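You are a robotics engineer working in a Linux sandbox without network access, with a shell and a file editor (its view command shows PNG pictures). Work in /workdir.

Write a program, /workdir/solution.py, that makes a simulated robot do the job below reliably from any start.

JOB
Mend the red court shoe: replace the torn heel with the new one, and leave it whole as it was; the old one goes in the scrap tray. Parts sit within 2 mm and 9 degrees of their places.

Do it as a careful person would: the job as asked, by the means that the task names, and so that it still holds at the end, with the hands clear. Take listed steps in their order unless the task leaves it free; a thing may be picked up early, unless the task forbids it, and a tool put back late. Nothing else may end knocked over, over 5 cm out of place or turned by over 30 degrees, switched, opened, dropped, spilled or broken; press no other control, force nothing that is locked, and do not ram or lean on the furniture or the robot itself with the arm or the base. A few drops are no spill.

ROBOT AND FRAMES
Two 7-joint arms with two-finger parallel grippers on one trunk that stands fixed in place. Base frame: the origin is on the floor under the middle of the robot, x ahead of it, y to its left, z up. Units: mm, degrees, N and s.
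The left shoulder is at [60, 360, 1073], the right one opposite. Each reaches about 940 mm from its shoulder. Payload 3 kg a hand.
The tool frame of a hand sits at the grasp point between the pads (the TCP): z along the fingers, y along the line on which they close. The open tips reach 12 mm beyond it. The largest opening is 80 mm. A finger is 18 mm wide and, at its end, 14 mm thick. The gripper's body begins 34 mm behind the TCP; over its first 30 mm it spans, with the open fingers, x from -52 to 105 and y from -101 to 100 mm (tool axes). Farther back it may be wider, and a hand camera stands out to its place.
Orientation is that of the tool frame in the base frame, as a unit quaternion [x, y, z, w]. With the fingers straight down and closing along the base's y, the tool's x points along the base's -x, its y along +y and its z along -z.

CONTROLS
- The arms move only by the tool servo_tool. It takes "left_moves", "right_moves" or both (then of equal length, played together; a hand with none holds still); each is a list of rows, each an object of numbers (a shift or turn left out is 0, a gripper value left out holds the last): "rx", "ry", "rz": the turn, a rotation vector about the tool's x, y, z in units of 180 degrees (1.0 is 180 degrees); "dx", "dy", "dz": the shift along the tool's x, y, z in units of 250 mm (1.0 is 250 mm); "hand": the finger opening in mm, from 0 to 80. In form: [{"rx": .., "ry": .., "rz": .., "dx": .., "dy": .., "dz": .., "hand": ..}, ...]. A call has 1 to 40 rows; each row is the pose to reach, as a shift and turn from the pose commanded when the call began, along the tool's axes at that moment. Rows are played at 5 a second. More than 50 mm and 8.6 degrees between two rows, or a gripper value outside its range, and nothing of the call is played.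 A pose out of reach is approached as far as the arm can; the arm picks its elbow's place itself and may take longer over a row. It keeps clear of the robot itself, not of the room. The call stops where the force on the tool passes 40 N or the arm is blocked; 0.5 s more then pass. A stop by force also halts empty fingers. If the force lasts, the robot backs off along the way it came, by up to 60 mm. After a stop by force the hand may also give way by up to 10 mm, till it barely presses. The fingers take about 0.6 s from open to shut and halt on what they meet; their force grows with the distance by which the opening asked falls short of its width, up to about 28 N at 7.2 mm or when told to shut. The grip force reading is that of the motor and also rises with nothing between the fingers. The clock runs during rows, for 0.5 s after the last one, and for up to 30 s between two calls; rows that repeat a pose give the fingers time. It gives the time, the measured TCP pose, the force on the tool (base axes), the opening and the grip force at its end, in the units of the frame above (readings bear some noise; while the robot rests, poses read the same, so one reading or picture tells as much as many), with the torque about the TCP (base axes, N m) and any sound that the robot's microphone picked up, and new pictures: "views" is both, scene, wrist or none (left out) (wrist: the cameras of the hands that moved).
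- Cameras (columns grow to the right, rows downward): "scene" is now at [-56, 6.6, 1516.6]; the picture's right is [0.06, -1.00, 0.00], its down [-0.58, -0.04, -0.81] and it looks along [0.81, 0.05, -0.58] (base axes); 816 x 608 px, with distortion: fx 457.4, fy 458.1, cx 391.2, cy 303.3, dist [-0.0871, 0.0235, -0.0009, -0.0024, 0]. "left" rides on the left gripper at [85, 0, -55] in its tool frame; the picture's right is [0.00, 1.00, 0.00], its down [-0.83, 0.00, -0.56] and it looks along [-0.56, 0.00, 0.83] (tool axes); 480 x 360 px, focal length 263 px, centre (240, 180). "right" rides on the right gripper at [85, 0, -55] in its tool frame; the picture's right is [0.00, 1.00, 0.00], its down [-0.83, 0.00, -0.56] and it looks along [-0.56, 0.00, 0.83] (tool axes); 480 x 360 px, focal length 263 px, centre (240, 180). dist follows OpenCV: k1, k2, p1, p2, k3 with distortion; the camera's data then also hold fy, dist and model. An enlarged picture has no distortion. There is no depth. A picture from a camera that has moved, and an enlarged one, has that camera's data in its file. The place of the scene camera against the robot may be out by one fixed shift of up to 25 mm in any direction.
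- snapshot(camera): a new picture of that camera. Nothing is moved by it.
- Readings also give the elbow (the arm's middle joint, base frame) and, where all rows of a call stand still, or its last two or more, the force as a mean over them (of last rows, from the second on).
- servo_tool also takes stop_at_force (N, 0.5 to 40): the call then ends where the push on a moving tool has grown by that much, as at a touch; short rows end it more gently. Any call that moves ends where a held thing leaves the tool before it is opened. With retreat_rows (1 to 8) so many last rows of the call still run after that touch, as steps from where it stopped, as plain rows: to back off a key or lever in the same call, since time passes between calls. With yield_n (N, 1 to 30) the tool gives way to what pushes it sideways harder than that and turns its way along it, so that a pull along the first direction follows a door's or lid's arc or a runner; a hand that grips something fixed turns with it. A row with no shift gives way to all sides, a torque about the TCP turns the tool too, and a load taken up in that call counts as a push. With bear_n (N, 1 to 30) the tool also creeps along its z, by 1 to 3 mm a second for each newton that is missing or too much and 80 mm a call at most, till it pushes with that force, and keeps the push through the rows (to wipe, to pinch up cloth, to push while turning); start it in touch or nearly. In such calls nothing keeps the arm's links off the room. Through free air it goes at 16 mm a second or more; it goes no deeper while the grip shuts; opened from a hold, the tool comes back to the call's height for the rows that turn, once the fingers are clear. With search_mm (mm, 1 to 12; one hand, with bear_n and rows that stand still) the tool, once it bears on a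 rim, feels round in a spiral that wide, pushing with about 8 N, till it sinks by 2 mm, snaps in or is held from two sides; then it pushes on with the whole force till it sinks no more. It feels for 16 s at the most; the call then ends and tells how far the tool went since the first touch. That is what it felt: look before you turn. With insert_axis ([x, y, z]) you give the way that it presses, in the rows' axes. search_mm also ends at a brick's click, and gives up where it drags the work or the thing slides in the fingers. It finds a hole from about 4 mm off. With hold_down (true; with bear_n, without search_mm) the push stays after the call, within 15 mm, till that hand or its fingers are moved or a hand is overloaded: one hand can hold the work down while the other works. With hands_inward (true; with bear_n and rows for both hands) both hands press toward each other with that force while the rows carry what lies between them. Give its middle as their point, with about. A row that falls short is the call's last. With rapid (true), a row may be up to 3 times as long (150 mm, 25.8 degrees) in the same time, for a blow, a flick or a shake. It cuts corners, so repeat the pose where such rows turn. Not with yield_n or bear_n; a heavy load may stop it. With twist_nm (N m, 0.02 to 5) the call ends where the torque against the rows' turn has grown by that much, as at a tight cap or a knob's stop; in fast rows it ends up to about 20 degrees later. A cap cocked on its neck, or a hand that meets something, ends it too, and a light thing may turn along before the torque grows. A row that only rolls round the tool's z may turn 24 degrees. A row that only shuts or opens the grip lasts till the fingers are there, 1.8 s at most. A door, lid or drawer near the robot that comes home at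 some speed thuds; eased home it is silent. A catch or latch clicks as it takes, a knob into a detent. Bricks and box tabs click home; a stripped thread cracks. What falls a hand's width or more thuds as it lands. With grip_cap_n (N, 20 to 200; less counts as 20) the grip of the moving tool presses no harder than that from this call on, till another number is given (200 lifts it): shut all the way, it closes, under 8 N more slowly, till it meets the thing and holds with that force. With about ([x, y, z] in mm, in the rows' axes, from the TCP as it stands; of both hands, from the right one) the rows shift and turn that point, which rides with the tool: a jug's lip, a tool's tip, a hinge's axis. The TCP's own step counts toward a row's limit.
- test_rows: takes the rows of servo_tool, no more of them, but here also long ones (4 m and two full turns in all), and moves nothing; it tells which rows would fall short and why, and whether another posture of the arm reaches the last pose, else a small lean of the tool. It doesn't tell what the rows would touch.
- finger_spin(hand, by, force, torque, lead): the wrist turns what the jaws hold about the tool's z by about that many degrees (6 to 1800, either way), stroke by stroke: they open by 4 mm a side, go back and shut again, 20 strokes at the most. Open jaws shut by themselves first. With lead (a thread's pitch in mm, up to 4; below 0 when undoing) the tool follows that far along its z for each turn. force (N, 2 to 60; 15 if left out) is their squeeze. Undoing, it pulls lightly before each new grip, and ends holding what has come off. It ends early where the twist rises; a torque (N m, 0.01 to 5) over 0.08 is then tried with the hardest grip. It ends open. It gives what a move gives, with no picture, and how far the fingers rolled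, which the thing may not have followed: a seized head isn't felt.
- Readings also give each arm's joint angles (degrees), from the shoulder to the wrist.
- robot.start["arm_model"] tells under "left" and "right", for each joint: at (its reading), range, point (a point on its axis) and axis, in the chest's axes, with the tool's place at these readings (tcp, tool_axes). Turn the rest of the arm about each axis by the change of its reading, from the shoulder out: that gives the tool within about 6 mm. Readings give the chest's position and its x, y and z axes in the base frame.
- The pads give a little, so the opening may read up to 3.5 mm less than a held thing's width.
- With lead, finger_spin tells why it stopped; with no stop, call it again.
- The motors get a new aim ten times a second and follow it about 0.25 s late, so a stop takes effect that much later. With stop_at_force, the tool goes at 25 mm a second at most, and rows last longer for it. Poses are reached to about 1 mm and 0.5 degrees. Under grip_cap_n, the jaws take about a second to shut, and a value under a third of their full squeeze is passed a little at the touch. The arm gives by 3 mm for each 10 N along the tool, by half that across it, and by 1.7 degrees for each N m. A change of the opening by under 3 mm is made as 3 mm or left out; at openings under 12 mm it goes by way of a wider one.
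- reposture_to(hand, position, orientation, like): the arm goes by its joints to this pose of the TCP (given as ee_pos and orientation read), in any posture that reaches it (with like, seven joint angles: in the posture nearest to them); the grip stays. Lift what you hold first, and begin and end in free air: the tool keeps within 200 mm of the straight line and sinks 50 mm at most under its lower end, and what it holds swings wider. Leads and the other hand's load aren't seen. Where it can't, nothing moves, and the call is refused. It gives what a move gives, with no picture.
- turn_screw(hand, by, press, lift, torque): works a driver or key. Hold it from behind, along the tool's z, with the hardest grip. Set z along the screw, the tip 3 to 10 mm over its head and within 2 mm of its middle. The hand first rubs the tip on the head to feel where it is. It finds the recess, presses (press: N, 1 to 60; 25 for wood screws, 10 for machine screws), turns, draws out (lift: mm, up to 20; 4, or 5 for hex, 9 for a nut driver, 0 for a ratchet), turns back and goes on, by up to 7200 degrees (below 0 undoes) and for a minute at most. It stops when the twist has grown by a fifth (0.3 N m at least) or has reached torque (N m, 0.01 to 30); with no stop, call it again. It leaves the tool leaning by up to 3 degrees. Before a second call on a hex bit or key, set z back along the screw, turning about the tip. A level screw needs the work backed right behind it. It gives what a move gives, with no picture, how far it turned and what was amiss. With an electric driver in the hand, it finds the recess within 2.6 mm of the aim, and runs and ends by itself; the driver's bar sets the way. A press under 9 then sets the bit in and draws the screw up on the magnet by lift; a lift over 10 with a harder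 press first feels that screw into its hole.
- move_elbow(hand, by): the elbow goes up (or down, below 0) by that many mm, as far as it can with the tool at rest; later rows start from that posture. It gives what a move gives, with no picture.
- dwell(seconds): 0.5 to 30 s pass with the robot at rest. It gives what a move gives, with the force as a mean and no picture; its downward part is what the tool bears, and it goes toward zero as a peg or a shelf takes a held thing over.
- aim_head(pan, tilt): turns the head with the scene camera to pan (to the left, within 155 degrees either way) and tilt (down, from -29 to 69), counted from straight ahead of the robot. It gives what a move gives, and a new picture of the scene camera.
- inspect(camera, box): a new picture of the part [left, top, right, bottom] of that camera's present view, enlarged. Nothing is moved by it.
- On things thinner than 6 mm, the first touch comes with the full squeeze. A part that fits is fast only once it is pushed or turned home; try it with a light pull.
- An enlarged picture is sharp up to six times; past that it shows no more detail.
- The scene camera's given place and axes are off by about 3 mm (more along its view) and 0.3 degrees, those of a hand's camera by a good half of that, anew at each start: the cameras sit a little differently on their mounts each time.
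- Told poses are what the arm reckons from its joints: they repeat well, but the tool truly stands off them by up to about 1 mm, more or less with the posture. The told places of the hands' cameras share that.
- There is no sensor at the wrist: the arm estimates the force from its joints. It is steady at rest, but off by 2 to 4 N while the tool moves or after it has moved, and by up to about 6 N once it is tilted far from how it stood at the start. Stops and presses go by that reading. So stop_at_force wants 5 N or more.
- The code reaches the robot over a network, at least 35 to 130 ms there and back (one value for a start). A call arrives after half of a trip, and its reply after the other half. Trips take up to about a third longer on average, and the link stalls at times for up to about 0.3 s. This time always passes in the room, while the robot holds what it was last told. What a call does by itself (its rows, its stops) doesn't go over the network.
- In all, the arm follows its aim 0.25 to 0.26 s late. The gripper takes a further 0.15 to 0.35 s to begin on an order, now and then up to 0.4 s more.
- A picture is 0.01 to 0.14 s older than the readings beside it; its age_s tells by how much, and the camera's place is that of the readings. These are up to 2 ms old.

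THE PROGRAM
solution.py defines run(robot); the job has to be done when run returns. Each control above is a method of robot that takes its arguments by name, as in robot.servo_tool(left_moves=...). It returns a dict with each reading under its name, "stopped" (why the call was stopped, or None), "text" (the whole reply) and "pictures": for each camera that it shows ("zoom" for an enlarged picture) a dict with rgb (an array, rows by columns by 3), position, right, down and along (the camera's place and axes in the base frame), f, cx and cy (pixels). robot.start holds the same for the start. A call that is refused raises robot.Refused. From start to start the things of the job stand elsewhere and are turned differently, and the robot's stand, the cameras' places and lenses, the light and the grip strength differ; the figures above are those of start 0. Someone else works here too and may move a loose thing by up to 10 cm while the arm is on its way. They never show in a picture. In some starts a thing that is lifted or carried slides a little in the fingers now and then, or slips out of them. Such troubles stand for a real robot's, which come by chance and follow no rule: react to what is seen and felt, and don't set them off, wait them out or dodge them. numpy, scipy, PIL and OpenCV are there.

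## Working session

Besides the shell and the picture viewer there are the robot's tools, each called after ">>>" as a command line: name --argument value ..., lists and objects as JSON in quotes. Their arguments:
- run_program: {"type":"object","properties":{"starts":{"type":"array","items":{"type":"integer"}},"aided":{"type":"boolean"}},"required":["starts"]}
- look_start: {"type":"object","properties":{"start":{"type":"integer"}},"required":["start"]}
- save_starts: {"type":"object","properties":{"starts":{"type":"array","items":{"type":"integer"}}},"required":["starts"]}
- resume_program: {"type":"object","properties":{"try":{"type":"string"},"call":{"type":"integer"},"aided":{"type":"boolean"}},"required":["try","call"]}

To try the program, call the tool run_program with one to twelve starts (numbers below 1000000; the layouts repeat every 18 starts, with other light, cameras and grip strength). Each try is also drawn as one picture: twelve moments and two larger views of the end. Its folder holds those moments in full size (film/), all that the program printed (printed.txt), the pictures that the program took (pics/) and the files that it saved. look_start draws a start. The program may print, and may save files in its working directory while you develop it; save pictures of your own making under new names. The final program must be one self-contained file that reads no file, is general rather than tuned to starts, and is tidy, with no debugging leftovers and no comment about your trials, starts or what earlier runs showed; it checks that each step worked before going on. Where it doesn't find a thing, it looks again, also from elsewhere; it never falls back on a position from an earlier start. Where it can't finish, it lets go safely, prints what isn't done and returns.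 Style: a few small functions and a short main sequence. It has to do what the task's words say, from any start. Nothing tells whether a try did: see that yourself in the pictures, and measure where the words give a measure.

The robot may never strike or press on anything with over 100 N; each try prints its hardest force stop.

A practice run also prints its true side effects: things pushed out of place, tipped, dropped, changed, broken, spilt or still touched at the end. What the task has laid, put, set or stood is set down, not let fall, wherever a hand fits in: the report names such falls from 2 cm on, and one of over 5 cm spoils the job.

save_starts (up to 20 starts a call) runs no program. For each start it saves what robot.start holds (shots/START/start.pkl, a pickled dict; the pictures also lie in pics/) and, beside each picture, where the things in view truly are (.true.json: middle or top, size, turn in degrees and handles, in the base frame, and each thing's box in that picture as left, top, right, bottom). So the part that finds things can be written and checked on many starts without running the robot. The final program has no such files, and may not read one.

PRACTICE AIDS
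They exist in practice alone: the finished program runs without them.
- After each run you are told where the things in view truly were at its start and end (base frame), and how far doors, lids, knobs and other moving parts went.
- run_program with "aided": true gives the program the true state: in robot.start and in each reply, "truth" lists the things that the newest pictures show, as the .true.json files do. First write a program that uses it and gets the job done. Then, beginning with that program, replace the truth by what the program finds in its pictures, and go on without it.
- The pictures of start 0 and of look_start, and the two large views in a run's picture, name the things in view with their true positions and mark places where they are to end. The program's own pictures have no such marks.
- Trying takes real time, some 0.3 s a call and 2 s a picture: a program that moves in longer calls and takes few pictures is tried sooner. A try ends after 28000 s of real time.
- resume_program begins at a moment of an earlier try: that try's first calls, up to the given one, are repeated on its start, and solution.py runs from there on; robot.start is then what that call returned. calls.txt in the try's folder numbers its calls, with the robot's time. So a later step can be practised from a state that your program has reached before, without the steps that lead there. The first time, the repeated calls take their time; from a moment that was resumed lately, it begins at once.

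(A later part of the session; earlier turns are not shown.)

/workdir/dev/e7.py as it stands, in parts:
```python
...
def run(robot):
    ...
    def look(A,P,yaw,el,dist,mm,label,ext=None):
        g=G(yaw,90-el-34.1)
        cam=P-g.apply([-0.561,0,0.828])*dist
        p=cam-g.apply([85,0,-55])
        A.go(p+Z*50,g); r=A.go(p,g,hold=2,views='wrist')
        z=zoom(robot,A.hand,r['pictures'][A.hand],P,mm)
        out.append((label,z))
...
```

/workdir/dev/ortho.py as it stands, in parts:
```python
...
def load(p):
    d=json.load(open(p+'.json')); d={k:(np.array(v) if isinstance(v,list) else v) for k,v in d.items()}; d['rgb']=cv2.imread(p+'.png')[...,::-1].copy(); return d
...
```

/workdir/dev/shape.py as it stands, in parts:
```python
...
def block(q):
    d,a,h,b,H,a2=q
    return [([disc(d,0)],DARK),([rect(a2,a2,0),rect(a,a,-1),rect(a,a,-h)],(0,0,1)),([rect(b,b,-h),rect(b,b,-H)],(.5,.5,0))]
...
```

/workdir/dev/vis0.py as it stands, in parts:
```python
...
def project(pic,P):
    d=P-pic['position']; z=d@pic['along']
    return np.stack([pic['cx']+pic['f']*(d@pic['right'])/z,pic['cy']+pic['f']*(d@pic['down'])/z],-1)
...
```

View /workdir/pics/m.png

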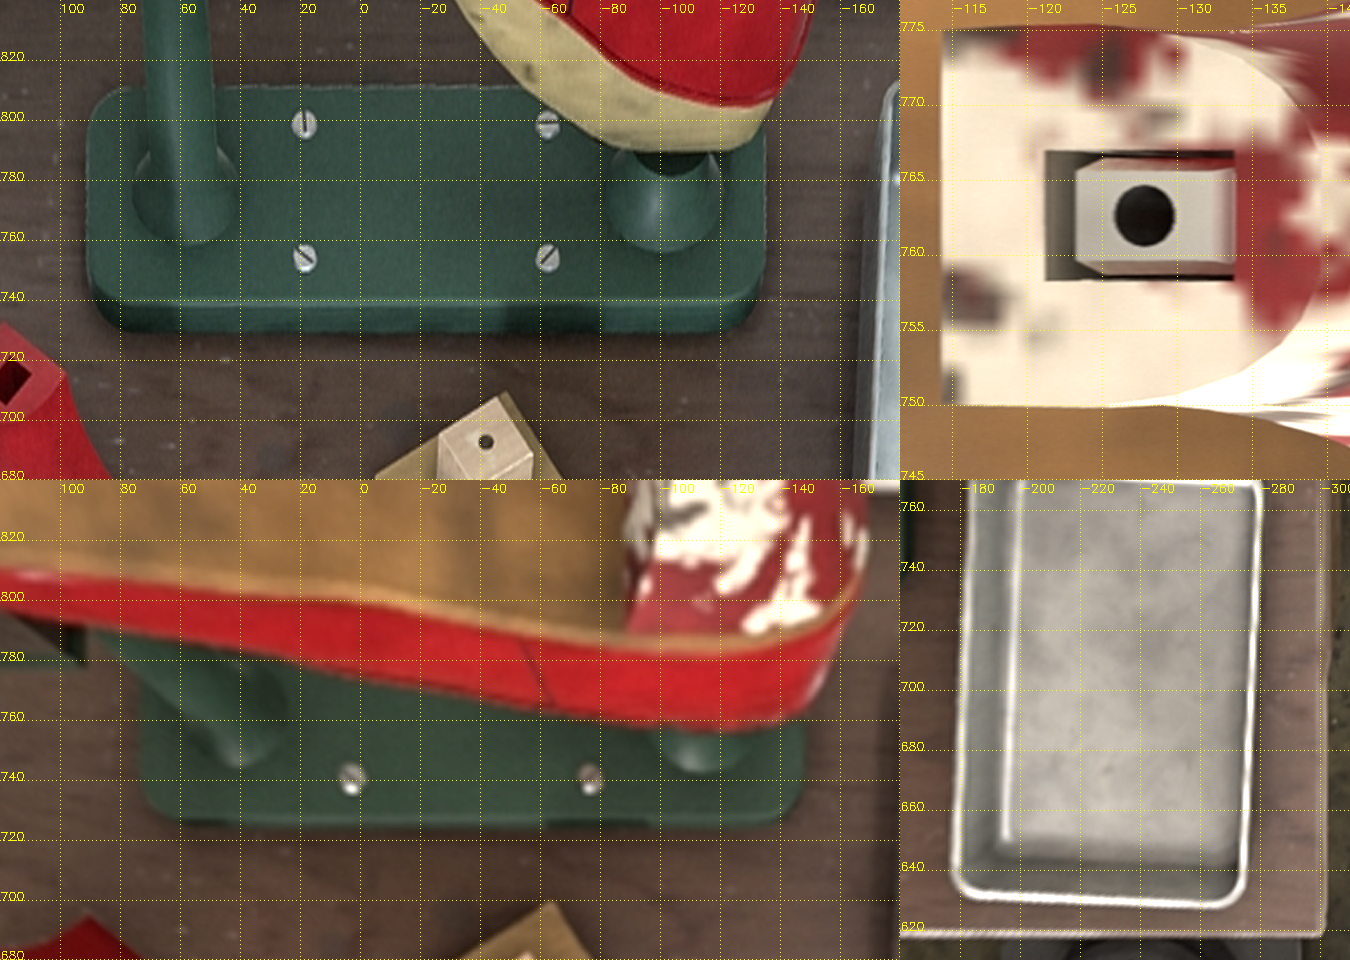

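```bash
mkdir -p /workdir/src; cd /workdir; cat > src/a_geom.py <<'EOF'
"""Replace the torn heel of the court shoe.

One hand holds the shoe down while the other pulls the heel tip and parks it in the drilled block.
The torn heel goes into the scrap tray, the new one goes over the post, and the tip is clicked in again.
Things are found by matching the outlines of their shapes with the edges in the pictures.
Poses are 4 x 4 matrices in the base frame; lengths are in mm, angles in degrees.
"""
from collections import namedtuple
from itertools import product

import cv2
import numpy as np
from numpy.linalg import inv, norm
from scipy.ndimage import map_coordinates
from scipy.spatial.transform import Rotation


class Trouble(Exception):
    """A step cannot go on."""


class Dropped(Trouble):
    """The held part has left the fingers."""


# ---------------------------------------------------------------- poses

def frame(at=(0, 0, 0), yaw=0, pitch=0, roll=0):
    pose = np.eye(4)
    pose[:3, :3] = Rotation.from_euler("ZYX", [yaw, pitch, roll], degrees=True).as_matrix()
    pose[:3, 3] = at
    return pose


def carry(pose, points):
    return np.asarray(points, float) @ pose[:3, :3].T + pose[:3, 3]


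def lifted(pose, height):
    return frame((0, 0, height)) @ pose


def yaw_of(pose):
    return np.degrees(np.arctan2(pose[1, 0], pose[0, 0]))


def apart(one, other):
    """The distance and the angle between two poses."""
    step = inv(one) @ other
    return norm(step[:3, 3]), np.degrees(Rotation.from_matrix(step[:3, :3]).magnitude())


def near(one, other, distance, angle):
    return all(np.less_equal(apart(one, other), (distance, angle)))


# ---------------------------------------------------------------- shapes

def oblong(length, width, z, x=0, y=0):
    return np.array([(x + a * length / 2, y + b * width / 2, z) for a, b in ((1, 1), (-1, 1), (-1, -1), (1, -1))])


def rounded(length, width, radius, z, x=0):
    corners = oblong(length - 2 * radius, width - 2 * radius, z, x)
    turns = np.radians(np.add.outer([0, 90, 180, 270], [0, 30, 60, 90])).ravel()
    return corners.repeat(4, 0) + radius * np.c_[np.cos(turns), np.sin(turns), 0 * turns]


def disc(diameter, z, x=0):
    turns = np.arange(16) * np.pi / 8
    return (x, 0, z) + diameter / 2 * np.c_[np.cos(turns), np.sin(turns), 0 * turns]


def dee(front, back, half, z):
    """The section of a heel: flat towards +x, round at the back."""
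    turns = np.linspace(-np.pi / 2, np.pi / 2, 15)
    x = back + 0.72 * (front - back) * (1 - np.abs(np.cos(turns)) ** 0.77)
    y = half * np.sign(turns) * np.abs(np.sin(turns)) ** 0.77
    return np.c_[np.r_[x, front, front], np.r_[y, half, -half], np.full(17, z)]


def flare(depth):
    wide = 15 * (depth / HEEL_HEIGHT) ** 1.7
    return dee(13.3 + 1.05 * wide, -12.6 - wide, 13 + wide, -depth)


# A shape is a list of layers, nearest first. A layer is a stack of rings and a tint: the weights
# of red, green and blue by which it outshines what lies around it. Searches go in steps of the grain.
Shape = namedtuple("Shape", "name layers size grain")
RED, GREEN, BLACK, LIGHT = (1, -1, 0), (-1.5, 1.5, 0), (-0.6, -0.4, 0), (0.3, 0.3, 0.4)
WOOD, PALE, STEEL, HOLLOW = (0.6, 0.6, 0), (0, 0, 1), (-1, 0, 1), (-1, 0, 0)

BENCH = 850        # rough height of a bench: close looks and touch give the real one
SEAT_HEIGHT = 157  # from the bench to the heel's top; the seat is the frame there, with x towards the toe
HEEL_HEIGHT, BLOCK_HEIGHT, TRAY_HEIGHT, HEAD_HEIGHT, PIN_LENGTH = 46, 24, 28, 8.3, 12

HEEL_RINGS = [flare(depth) for depth in np.linspace(0, HEEL_HEIGHT, 7)]
HEAD_RINGS = [dee(13.2, -12.7, 13, 0), dee(13.2, -12.7, 13, 7.3), dee(12.4, -11.9, 12.2, HEAD_HEIGHT)]
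PIN_RINGS = [disc(3.8, 0), disc(3.8, 2.5 - PIN_LENGTH), disc(0.8, -PIN_LENGTH)]
BORE = ([disc(4.1, -1)], BLACK)

HEEL = Shape("new heel", [([oblong(12.7, 8.7, 0)], HOLLOW), (HEEL_RINGS, RED)], 42, 3)
TORN = Shape("torn heel", [(HEEL_RINGS, (1, 0, 0))], 42, 3)
HEAD = Shape("heel tip", [(HEAD_RINGS, BLACK)], 22, 1.5)
TIP = Shape("heel tip", [(HEAD_RINGS, BLACK), (PIN_RINGS, LIGHT)], 22, 1.5)
POST = Shape("post", [BORE, ([oblong(10, 6, -1), oblong(12, 8, -3), oblong(12, 8, -46)], STEEL)], 30, 0.8)
SOCKET = Shape("post's bore", [BORE], 14, 0.4)
BLOCK = Shape("drilled block", [([disc(4.6, 0)], BLACK),
                                ([oblong(20.5, 20.5, 0), oblong(22, 22, -1), oblong(22, 22, -16)], PALE),
                                ([oblong(51.3, 51.3, -16), oblong(51.3, 51.3, -BLOCK_HEIGHT)], WOOD)], 40, 3)
TRAY = Shape("scrap tray", [([rounded(150, 100, 10, 0), rounded(144, 94, 10, -TRAY_HEIGHT)], PALE)], 110, 5)
STAND = Shape("shoe stand", [([disc(22, -60, 168), disc(22, -149, 168)], GREEN),
                             ([rounded(224, 74, 14, z, 90.5) for z in (-149, -SEAT_HEIGHT)], GREEN)], 150, 5)

EOF
cat > src/b_vision.py <<'EOF'

# ---------------------------------------------------------------- pictures

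def project(picture, points):
    rays = points - picture["position"]
    scale = picture["f"] / (rays @ picture["along"])
    return np.stack([picture["cx"] + scale * (rays @ picture["right"]),
                     picture["cy"] + scale * (rays @ picture["down"])], -1)


def pixel_size(picture, point):
    return (point - picture["position"]) @ picture["along"] / picture["f"]


def paint(mask, pixels):
    """Fill the hull of the pixels in the mask and give the indices of its corners."""
    corners = cv2.convexHull(pixels.astype(np.float32), returnPoints=False)[:, 0]
    cv2.fillConvexPoly(mask, np.round(pixels[corners] * 16).astype(np.int32), 1, shift=4)
    return corners


def slabs(rings):
    return [np.concatenate(rings[k:k + 2]) for k in range(max(1, len(rings) - 1))]


def outline(shape, pose, picture, hidden, gap):
    """Points along the visible outline (shape's frame), their outward normals in the picture and their tints."""
    covered = hidden.copy()
    last = np.array(covered.shape[::-1]) - 1
    found = []
    for rings, tint in shape.layers:
        points, normals = [], []
        for corners in slabs(rings):
            pixels = project(picture, carry(pose, corners))
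            a = paint(covered, pixels)
            b = np.roll(a, -1)
            ends = np.r_[0, np.cumsum(norm(corners[b] - corners[a], axis=1))]
            steps = np.linspace(0, ends[-1], max(12, int(ends[-1] / gap)), endpoint=False) + 0.1
            edge = np.searchsorted(ends, steps) - 1
            share = (steps - ends[edge]) / np.diff(ends)[edge]
            points.append(corners[a[edge]] + share[:, None] * (corners[b] - corners[a])[edge])
            outward = (pixels[b] - pixels[a])[edge] @ [[0, -1], [1, 0]]
            normals.append(outward / norm(outward, axis=1, keepdims=True))
        points, normals = np.concatenate(points), np.concatenate(normals)
        beside = np.round(project(picture, carry(pose, points)) + 2 * normals).astype(int)
        seen = ((beside > 3) & (beside < last - 3)).all(1)
        seen[seen] = covered[beside[seen, 1], beside[seen, 0]] == 0
        found.append(np.c_[points, normals, np.tile(tint, (len(points), 1))][seen])
    return np.split(np.concatenate(found), [3, 5], axis=1)


def search(shape, picture, guesses, radius):
    """Slide each guessed pose over its level plane; give the best match with the edges and its score (up to 1)."""
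    shrink = min(1, 2 * pixel_size(picture, np.mean(guesses, 0)[:3, 3]) / shape.grain)
    small = cv2.resize(picture["rgb"].astype(np.float32), None, fx=shrink, fy=shrink, interpolation=cv2.INTER_AREA)
    logs = cv2.GaussianBlur(np.log(small + 12), (0, 0), 1.3)
    shown = 1 - cv2.resize(picture["hidden"], logs.shape[1::-1], interpolation=cv2.INTER_NEAREST)
    fields = {}
    for tint in {tint for _, tint in shape.layers}:
        down, right = np.gradient(logs @ np.float32(tint))
        fields[tint] = np.pad((right + 1j * down) * shown / (np.hypot(right, down) + 0.04), 1)
    steps = np.arange(-radius, radius + 0.1, shape.grain)
    shifts = np.array(list(product(steps, steps, [0])))
    best, nothing = (guesses[0], 0), np.zeros_like(picture["hidden"])
    for guess in guesses:
        points, normals, tints = outline(shape, guess, picture, nothing, 1.5 * shape.grain)
        scores = np.zeros(len(shifts))
        for tint, field in fields.items():
            own = (tints == tint).all(1)
            pixels = (project(picture, shifts[:, None] + carry(guess, points[own])) + 0.5) * shrink + 1
            columns, rows = np.moveaxis(np.clip(pixels, 0, np.array(field.shape[::-1]) - 1).astype(int), -1, 0)
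            scores -= (field[rows, columns] @ (normals[own] @ [1, -1j])).real / max(len(points), 12)
        if scores.max() > best[1]:
            best = frame(shifts[scores.argmax()]) @ guess, scores.max()
    return best


def find_edges(picture, pixels, normals, tints, reach):
    """How far along its normal the strongest edge lies from each pixel, and its strength."""
    steps = np.arange(-reach - 5, reach + 6)
    where = np.moveaxis(pixels[:, None] + steps[:, None] * normals[:, None], -1, 0)[::-1]
    colours = np.stack([map_coordinates(plane, where, order=1, mode="nearest") for plane in picture["planes"]], -1)
    falls = (colours[:, 2:-4] - colours[:, 4:-2])
    levels = (colours[:, :-6] + colours[:, 6:]) / 2 + 12
    each = np.arange(len(pixels))
    peak = np.einsum("nsc,nc->ns", falls / levels, tints)[:, 2:-2].argmax(1) + 2
    slope = np.einsum("nsc,nc->ns", falls, tints / levels[each, peak])
    peak += np.argmax([slope[each, peak + k] for k in (-1, 0, 1)], 0) - 1
    before, top, after = (slope[each, peak + k] for k in (-1, 0, 1))
    between = np.clip((before - after) / (2 * np.minimum(before - 2 * top + after, -1e-6)), -1, 1)
    return steps[peak + 3] + between, top


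def refine(shape, pose, pictures, slack, reach, axes=None):
    """Pull the pose onto the edges; give it with the share of the outline that lies on one.

    Slack tells how far the pose may be off along and about the x, y and z of the axes (its own if none are given).
    """
    axes = pose if axes is None else axes
    weights = np.diag(1 / np.square(slack))
    change = np.zeros(6)

    def changed(by):
        return axes @ frame(by[:3], *by[:2:-1]) @ inv(axes) @ pose

    for span in np.geomspace(reach, 0.6, 9):
        slopes, misses, trust, hits = [], [], [], []
        trials = [changed(change + 0.01 * step) for step in np.eye(7, 6)]
        for picture in pictures:
            size = pixel_size(picture, pose[:3, 3])
            points, normals, tints = outline(shape, trials[6], picture, picture["hidden"], shape.grain / 3)
            pixels = np.array([project(picture, carry(trial, points)) for trial in trials])
            offsets, strength = find_edges(picture, pixels[6], normals, tints, int(max(3, span / size)))
            slopes.append(((pixels[:6] - pixels[6]) * normals).sum(-1).T * size / 0.01)
            misses.append(offsets * size)
            trust.append(np.clip(strength / 0.1, 0, 1) ** 2)
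            hits.append((np.abs(offsets) < max(2, 0.5 / size)) & (strength > 0.03))
        slopes, misses, trust, hits = map(np.concatenate, (slopes, misses, trust, hits))
        if len(hits) < 8:
            return pose, 0
        step = np.zeros(6)
        for _ in range(5):
            weighted = slopes.T * trust / (1 + ((misses - slopes @ step) / (0.35 * span)) ** 2) / 0.4 ** 2
            step = np.linalg.solve(weighted @ slopes + weights, weighted @ misses - weights @ change)
        change += step
    return changed(change), hits.mean()


def enlarge(robot, name, camera, point, size):
    """An enlarged picture of what lies within the size around the point."""
    height, width = camera["rgb"].shape[:2]
    half = np.array([1, 0.75]) * np.clip(size / 0.75 / pixel_size(camera, point), width / 12, width / 2)
    middle = np.clip(project(camera, point), half, (width, height) - half)
    box = [int(edge) for edge in np.r_[middle - half, middle + half]]
    picture = robot.inspect(camera=name, box=box)["pictures"]["zoom"]
    picture = dict(picture, **{key: np.array(picture[key], float) for key in ("position", "right", "down", "along")})
    picture["cx"], picture["cy"] = picture["cx"] - 0.5, picture["cy"] - 0.5
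    picture["planes"] = np.moveaxis(cv2.GaussianBlur(picture["rgb"].astype(np.float32), (0, 0), 1.3), -1, 0)
    picture["hidden"] = np.zeros(picture["rgb"].shape[:2], np.uint8)
    return picture

EOF
cat > dev/t_scene.py <<'EOF'
import sys,pickle,json,time
exec(open('src/a_geom.py').read()+open('src/b_vision.py').read())
np.set_printoptions(suppress=True,precision=1,linewidth=200)
def undist(p):
    K=np.array([[p['f'],0,p['cx']],[0,p['fy'],p['cy']],[0,0,1]]); K2=K.copy(); K2[1,1]=p['f']
    q=dict(p); q['rgb']=cv2.undistort(p['rgb'],K,p['dist'],None,K2); q['hidden']=np.zeros(q['rgb'].shape[:2],np.uint8); return q
for i in range(18):
    s=pickle.load(open(f'shots/{i}/start.pkl','rb')); pic=undist(s['pictures']['scene'])
    tr={o['name']:o for f in ('scene','left','right') for o in json.load(open(f'shots/{i}/pics/000_{f}.true.json'))['things'] if 'centre' in o}
    line=f'{i:2d}'
    for shape,h,yaws,name in [(STAND,SEAT_HEIGHT,range(0,360,10),'small heel tip'),(HEEL,46,range(0,360,20),'new heel'),(BLOCK,24,range(0,90,15),'drilled block'),(TRAY,28,range(0,180,10),'scrap tray')]:
        t=time.time()
        T,sc=search(shape,pic,[frame((x,y,BENCH+h),a) for x in (600,800) for y in (-300,-100,100,300) for a in yaws],100)
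        o=tr.get(name)
        line+=f' | {sc:.2f} '+(f"{T[0,3]-o['centre'][0]:4.0f} {T[1,3]-o['centre'][1]:4.0f} {(yaw_of(T)-o['yaw']+180)%360-180:4.0f}" if o else str(T[:2,3]))+f' {time.time()-t:.1f}s'
    print(line,flush=True)
EOF
python3 dev/t_scene.py
```

```text
 0 | 0.64   14   16    0 2.1s | 0.75   14   15   -1 3.4s | 0.69 [677. -41.] 1.0s | 0.61   15   13   93 0.8s
 1 | 0.62   19   -8    0 2.3s | 0.71   17   -6   90 3.5s | 0.65 [671.  84.] 1.0s | 0.45   14   -4   87 0.8s
 2 | 0.63    9   21    0 2.1s | 0.72    6   16   -3 3.8s | 0.66    6   17   91 1.0s | 0.53   10   25   91 0.8s
 3 | 0.65   19   12    0 2.2s | 0.74   17   11  -10 3.2s | 0.62   16    7   96 0.9s | 0.49  186  430   99 0.8s
 4 | 0.64   -1   -4    0 2.3s | 0.75   -2   -5  -13 3.7s | 0.60   -1   -8   97 1.0s | 0.53  168  339   86 0.8s
 5 | 0.63   24   12    0 2.3s | 0.70   22   13  -10 3.5s | 0.64   19    7   88 1.0s | 0.54  247  361   95 0.8s
 6 | 0.63    9   12    0 2.2s | 0.74    8   12    0 4.5s | 0.63 [671.  12.] 1.1s | 0.47    7    5   91 0.7s
 7 | 0.62   -6   -3    0 2.2s | 0.76   -7   -7  -91 3.6s | 0.66 [602.  42.] 1.0s | 0.42   -4   -9  -93 0.8s
 8 | 0.63   -6    2    0 2.2s | 0.77   -9    2    2 3.5s | 0.70   -6    2  176 1.0s | 0.54  -10    5   95 0.8s
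 9 | 0.62   19   -3    0 2.2s | 0.72   17   -2   -5 3.4s | 0.61   21   -5   99 0.9s | 0.60   18  -10   91 0.7s
10 | 0.62   24  -13    0 2.0s | 0.74   25  -15    5 3.3s | 0.68   23  -18   90 0.9s | 0.46   26  -10   94 0.7s
11 | 0.64    9   17    0 2.0s | 0.72    8   17   93 3.2s | 0.65    7   15   89 0.9s | 0.45    8   22   96 0.7s
12 | 0.62   24  -13    0 2.1s | 0.75   20  -12  -14 3.9s | 0.69   19  -15   98 0.9s | 0.43 -196  268 -176 0.7s
13 | 0.61   14   17    0 2.1s | 0.73   14   18   10 3.4s | 0.67   12   15  179 0.9s | 0.46  185  375   97 0.7s
14 | 0.62    9    1    0 2.0s | 0.75    5    2   -4 3.4s | 0.65 [617.  -2.] 0.8s | 0.48  185  351   97 0.6s
15 | 0.63    9   12    0 2.0s | 0.73    7   14   -5 3.3s | 0.58   12   12   90 0.8s | 0.55   12    7   94 0.6s
16 | 0.63    9   22    0 2.0s | 0.68    6   20    9 2.9s | 0.67 [662.  -2.] 0.8s | 0.69 [ 720. -115.] 0.6s
17 | 0.61    4    7    0 1.9s | 0.73    2    9   -5 3.2s | 0.63 [ 659. -104.] 0.9s | 0.43   90   31 -116 0.7s
```

```bash
cd /workdir; ls; ls dev src runs; cat src/a_geom.py; cat src/b_vision.py
```

```text
dev
pics
runs
shots
solution.py
src
start0
dev:
base.py
e1.py
e2.py
e3.py
e4.py
e5.py
e6.py
e7.py
mont.py
ortho.py
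shape.py
t_scene.py
vis0.py

runs:
002_start0
003_start0
004_start0
005_start0
006_start0
007_start0
008_start0

src:
a_geom.py
b_vision.py
"""Replace the torn heel of the court shoe.

One hand holds the shoe down while the other pulls the heel tip and parks it in the drilled block.
The torn heel goes into the scrap tray, the new one goes over the post, and the tip is clicked in again.
Things are found by matching the outlines of their shapes with the edges in the pictures.
Poses are 4 x 4 matrices in the base frame; lengths are in mm, angles in degrees.
"""
from collections import namedtuple
from itertools import product

import cv2
import numpy as np
from numpy.linalg import inv, norm
from scipy.ndimage import map_coordinates
from scipy.spatial.transform import Rotation


class Trouble(Exception):
    """A step cannot go on."""


class Dropped(Trouble):
    """The held part has left the fingers."""


# ---------------------------------------------------------------- poses

def frame(at=(0, 0, 0), yaw=0, pitch=0, roll=0):
    pose = np.eye(4)
    pose[:3, :3] = Rotation.from_euler("ZYX", [yaw, pitch, roll], degrees=True).as_matrix()
    pose[:3, 3] = at
    return pose


def carry(pose, points):
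    return np.asarray(points, float) @ pose[:3, :3].T + pose[:3, 3]


def lifted(pose, height):
    return frame((0, 0, height)) @ pose


def yaw_of(pose):
    return np.degrees(np.arctan2(pose[1, 0], pose[0, 0]))


def apart(one, other):
    """The distance and the angle between two poses."""
    step = inv(one) @ other
    return norm(step[:3, 3]), np.degrees(Rotation.from_matrix(step[:3, :3]).magnitude())


def near(one, other, distance, angle):
    return all(np.less_equal(apart(one, other), (distance, angle)))


# ---------------------------------------------------------------- shapes

def oblong(length, width, z, x=0, y=0):
    return np.array([(x + a * length / 2, y + b * width / 2, z) for a, b in ((1, 1), (-1, 1), (-1, -1), (1, -1))])


def rounded(length, width, radius, z, x=0):
    corners = oblong(length - 2 * radius, width - 2 * radius, z, x)
    turns = np.radians(np.add.outer([0, 90, 180, 270], [0, 30, 60, 90])).ravel()
    return corners.repeat(4, 0) + radius * np.c_[np.cos(turns), np.sin(turns), 0 * turns]


def disc(diameter, z, x=0):
    turns = np.arange(16) * np.pi / 8
    return (x, 0, z) + diameter / 2 * np.c_[np.cos(turns), np.sin(turns), 0 * turns]


def dee(front, back, half, z):
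    """The section of a heel: flat towards +x, round at the back."""
    turns = np.linspace(-np.pi / 2, np.pi / 2, 15)
    x = back + 0.72 * (front - back) * (1 - np.abs(np.cos(turns)) ** 0.77)
    y = half * np.sign(turns) * np.abs(np.sin(turns)) ** 0.77
    return np.c_[np.r_[x, front, front], np.r_[y, half, -half], np.full(17, z)]


def flare(depth):
    wide = 15 * (depth / HEEL_HEIGHT) ** 1.7
    return dee(13.3 + 1.05 * wide, -12.6 - wide, 13 + wide, -depth)


# A shape is a list of layers, nearest first. A layer is a stack of rings and a tint: the weights
# of red, green and blue by which it outshines what lies around it. Searches go in steps of the grain.
Shape = namedtuple("Shape", "name layers size grain")
RED, GREEN, BLACK, LIGHT = (1, -1, 0), (-1.5, 1.5, 0), (-0.6, -0.4, 0), (0.3, 0.3, 0.4)
WOOD, PALE, STEEL, HOLLOW = (0.6, 0.6, 0), (0, 0, 1), (-1, 0, 1), (-1, 0, 0)

BENCH = 850        # rough height of a bench: close looks and touch give the real one
SEAT_HEIGHT = 157  # from the bench to the heel's top; the seat is the frame there, with x towards the toe
HEEL_HEIGHT, BLOCK_HEIGHT, TRAY_HEIGHT, HEAD_HEIGHT, PIN_LENGTH = 46, 24, 28, 8.3, 12

HEEL_RINGS = [flare(depth) for depth in np.linspace(0, HEEL_HEIGHT, 7)]
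HEAD_RINGS = [dee(13.2, -12.7, 13, 0), dee(13.2, -12.7, 13, 7.3), dee(12.4, -11.9, 12.2, HEAD_HEIGHT)]
PIN_RINGS = [disc(3.8, 0), disc(3.8, 2.5 - PIN_LENGTH), disc(0.8, -PIN_LENGTH)]
BORE = ([disc(4.1, -1)], BLACK)

HEEL = Shape("new heel", [([oblong(12.7, 8.7, 0)], HOLLOW), (HEEL_RINGS, RED)], 42, 3)
TORN = Shape("torn heel", [(HEEL_RINGS, (1, 0, 0))], 42, 3)
HEAD = Shape("heel tip", [(HEAD_RINGS, BLACK)], 22, 1.5)
TIP = Shape("heel tip", [(HEAD_RINGS, BLACK), (PIN_RINGS, LIGHT)], 22, 1.5)
POST = Shape("post", [BORE, ([oblong(10, 6, -1), oblong(12, 8, -3), oblong(12, 8, -46)], STEEL)], 30, 0.8)
SOCKET = Shape("post's bore", [BORE], 14, 0.4)
BLOCK = Shape("drilled block", [([disc(4.6, 0)], BLACK),
                                ([oblong(20.5, 20.5, 0), oblong(22, 22, -1), oblong(22, 22, -16)], PALE),
                                ([oblong(51.3, 51.3, -16), oblong(51.3, 51.3, -BLOCK_HEIGHT)], WOOD)], 40, 3)
TRAY = Shape("scrap tray", [([rounded(150, 100, 10, 0), rounded(144, 94, 10, -TRAY_HEIGHT)], PALE)], 110, 5)
STAND = Shape("shoe stand", [([disc(22, -60, 168), disc(22, -149, 168)], GREEN),
                             ([rounded(224, 74, 14, z, 90.5) for z in (-149, -SEAT_HEIGHT)], GREEN)], 150, 5)


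# ---------------------------------------------------------------- pictures

def project(picture, points):
    rays = points - picture["position"]
    scale = picture["f"] / (rays @ picture["along"])
    return np.stack([picture["cx"] + scale * (rays @ picture["right"]),
                     picture["cy"] + scale * (rays @ picture["down"])], -1)


def pixel_size(picture, point):
    return (point - picture["position"]) @ picture["along"] / picture["f"]


def paint(mask, pixels):
    """Fill the hull of the pixels in the mask and give the indices of its corners."""
    corners = cv2.convexHull(pixels.astype(np.float32), returnPoints=False)[:, 0]
    cv2.fillConvexPoly(mask, np.round(pixels[corners] * 16).astype(np.int32), 1, shift=4)
    return corners


def slabs(rings):
    return [np.concatenate(rings[k:k + 2]) for k in range(max(1, len(rings) - 1))]


def outline(shape, pose, picture, hidden, gap):
    """Points along the visible outline (shape's frame), their outward normals in the picture and their tints."""
    covered = hidden.copy()
    last = np.array(covered.shape[::-1]) - 1
    found = []
    for rings, tint in shape.layers:
        points, normals = [], []
        for corners in slabs(rings):
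            pixels = project(picture, carry(pose, corners))
            a = paint(covered, pixels)
            b = np.roll(a, -1)
            ends = np.r_[0, np.cumsum(norm(corners[b] - corners[a], axis=1))]
            steps = np.linspace(0, ends[-1], max(12, int(ends[-1] / gap)), endpoint=False) + 0.1
            edge = np.searchsorted(ends, steps) - 1
            share = (steps - ends[edge]) / np.diff(ends)[edge]
            points.append(corners[a[edge]] + share[:, None] * (corners[b] - corners[a])[edge])
            outward = (pixels[b] - pixels[a])[edge] @ [[0, -1], [1, 0]]
            normals.append(outward / norm(outward, axis=1, keepdims=True))
        points, normals = np.concatenate(points), np.concatenate(normals)
        beside = np.round(project(picture, carry(pose, points)) + 2 * normals).astype(int)
        seen = ((beside > 3) & (beside < last - 3)).all(1)
        seen[seen] = covered[beside[seen, 1], beside[seen, 0]] == 0
        found.append(np.c_[points, normals, np.tile(tint, (len(points), 1))][seen])
    return np.split(np.concatenate(found), [3, 5], axis=1)


def search(shape, picture, guesses, radius):
    """Slide each guessed pose over its level plane; give the best match with the edges and its score (up to 1)."""
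    shrink = min(1, 2 * pixel_size(picture, np.mean(guesses, 0)[:3, 3]) / shape.grain)
    small = cv2.resize(picture["rgb"].astype(np.float32), None, fx=shrink, fy=shrink, interpolation=cv2.INTER_AREA)
    logs = cv2.GaussianBlur(np.log(small + 12), (0, 0), 1.3)
    shown = 1 - cv2.resize(picture["hidden"], logs.shape[1::-1], interpolation=cv2.INTER_NEAREST)
    fields = {}
    for tint in {tint for _, tint in shape.layers}:
        down, right = np.gradient(logs @ np.float32(tint))
        fields[tint] = np.pad((right + 1j * down) * shown / (np.hypot(right, down) + 0.04), 1)
    steps = np.arange(-radius, radius + 0.1, shape.grain)
    shifts = np.array(list(product(steps, steps, [0])))
    best, nothing = (guesses[0], 0), np.zeros_like(picture["hidden"])
    for guess in guesses:
        points, normals, tints = outline(shape, guess, picture, nothing, 1.5 * shape.grain)
        scores = np.zeros(len(shifts))
        for tint, field in fields.items():
            own = (tints == tint).all(1)
            pixels = (project(picture, shifts[:, None] + carry(guess, points[own])) + 0.5) * shrink + 1
            columns, rows = np.moveaxis(np.clip(pixels, 0, np.array(field.shape[::-1]) - 1).astype(int), -1, 0)
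            scores -= (field[rows, columns] @ (normals[own] @ [1, -1j])).real / max(len(points), 12)
        if scores.max() > best[1]:
            best = frame(shifts[scores.argmax()]) @ guess, scores.max()
    return best


def find_edges(picture, pixels, normals, tints, reach):
    """How far along its normal the strongest edge lies from each pixel, and its strength."""
    steps = np.arange(-reach - 5, reach + 6)
    where = np.moveaxis(pixels[:, None] + steps[:, None] * normals[:, None], -1, 0)[::-1]
    colours = np.stack([map_coordinates(plane, where, order=1, mode="nearest") for plane in picture["planes"]], -1)
    falls = (colours[:, 2:-4] - colours[:, 4:-2])
    levels = (colours[:, :-6] + colours[:, 6:]) / 2 + 12
    each = np.arange(len(pixels))
    peak = np.einsum("nsc,nc->ns", falls / levels, tints)[:, 2:-2].argmax(1) + 2
    slope = np.einsum("nsc,nc->ns", falls, tints / levels[each, peak])
    peak += np.argmax([slope[each, peak + k] for k in (-1, 0, 1)], 0) - 1
    before, top, after = (slope[each, peak + k] for k in (-1, 0, 1))
    between = np.clip((before - after) / (2 * np.minimum(before - 2 * top + after, -1e-6)), -1, 1)
    return steps[peak + 3] + between, top


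def refine(shape, pose, pictures, slack, reach, axes=None):
    """Pull the pose onto the edges; give it with the share of the outline that lies on one.

    Slack tells how far the pose may be off along and about the x, y and z of the axes (its own if none are given).
    """
    axes = pose if axes is None else axes
    weights = np.diag(1 / np.square(slack))
    change = np.zeros(6)

    def changed(by):
        return axes @ frame(by[:3], *by[:2:-1]) @ inv(axes) @ pose

    for span in np.geomspace(reach, 0.6, 9):
        slopes, misses, trust, hits = [], [], [], []
        trials = [changed(change + 0.01 * step) for step in np.eye(7, 6)]
        for picture in pictures:
            size = pixel_size(picture, pose[:3, 3])
            points, normals, tints = outline(shape, trials[6], picture, picture["hidden"], shape.grain / 3)
            pixels = np.array([project(picture, carry(trial, points)) for trial in trials])
            offsets, strength = find_edges(picture, pixels[6], normals, tints, int(max(3, span / size)))
            slopes.append(((pixels[:6] - pixels[6]) * normals).sum(-1).T * size / 0.01)
            misses.append(offsets * size)
            trust.append(np.clip(strength / 0.1, 0, 1) ** 2)
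            hits.append((np.abs(offsets) < max(2, 0.5 / size)) & (strength > 0.03))
        slopes, misses, trust, hits = map(np.concatenate, (slopes, misses, trust, hits))
        if len(hits) < 8:
            return pose, 0
        step = np.zeros(6)
        for _ in range(5):
            weighted = slopes.T * trust / (1 + ((misses - slopes @ step) / (0.35 * span)) ** 2) / 0.4 ** 2
            step = np.linalg.solve(weighted @ slopes + weights, weighted @ misses - weights @ change)
        change += step
    return changed(change), hits.mean()


def enlarge(robot, name, camera, point, size):
    """An enlarged picture of what lies within the size around the point."""
    height, width = camera["rgb"].shape[:2]
    half = np.array([1, 0.75]) * np.clip(size / 0.75 / pixel_size(camera, point), width / 12, width / 2)
    middle = np.clip(project(camera, point), half, (width, height) - half)
    box = [int(edge) for edge in np.r_[middle - half, middle + half]]
    picture = robot.inspect(camera=name, box=box)["pictures"]["zoom"]
    picture = dict(picture, **{key: np.array(picture[key], float) for key in ("position", "right", "down", "along")})
    picture["cx"], picture["cy"] = picture["cx"] - 0.5, picture["cy"] - 0.5
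    picture["planes"] = np.moveaxis(cv2.GaussianBlur(picture["rgb"].astype(np.float32), (0, 0), 1.3), -1, 0)
    picture["hidden"] = np.zeros(picture["rgb"].shape[:2], np.uint8)
    return picture
```

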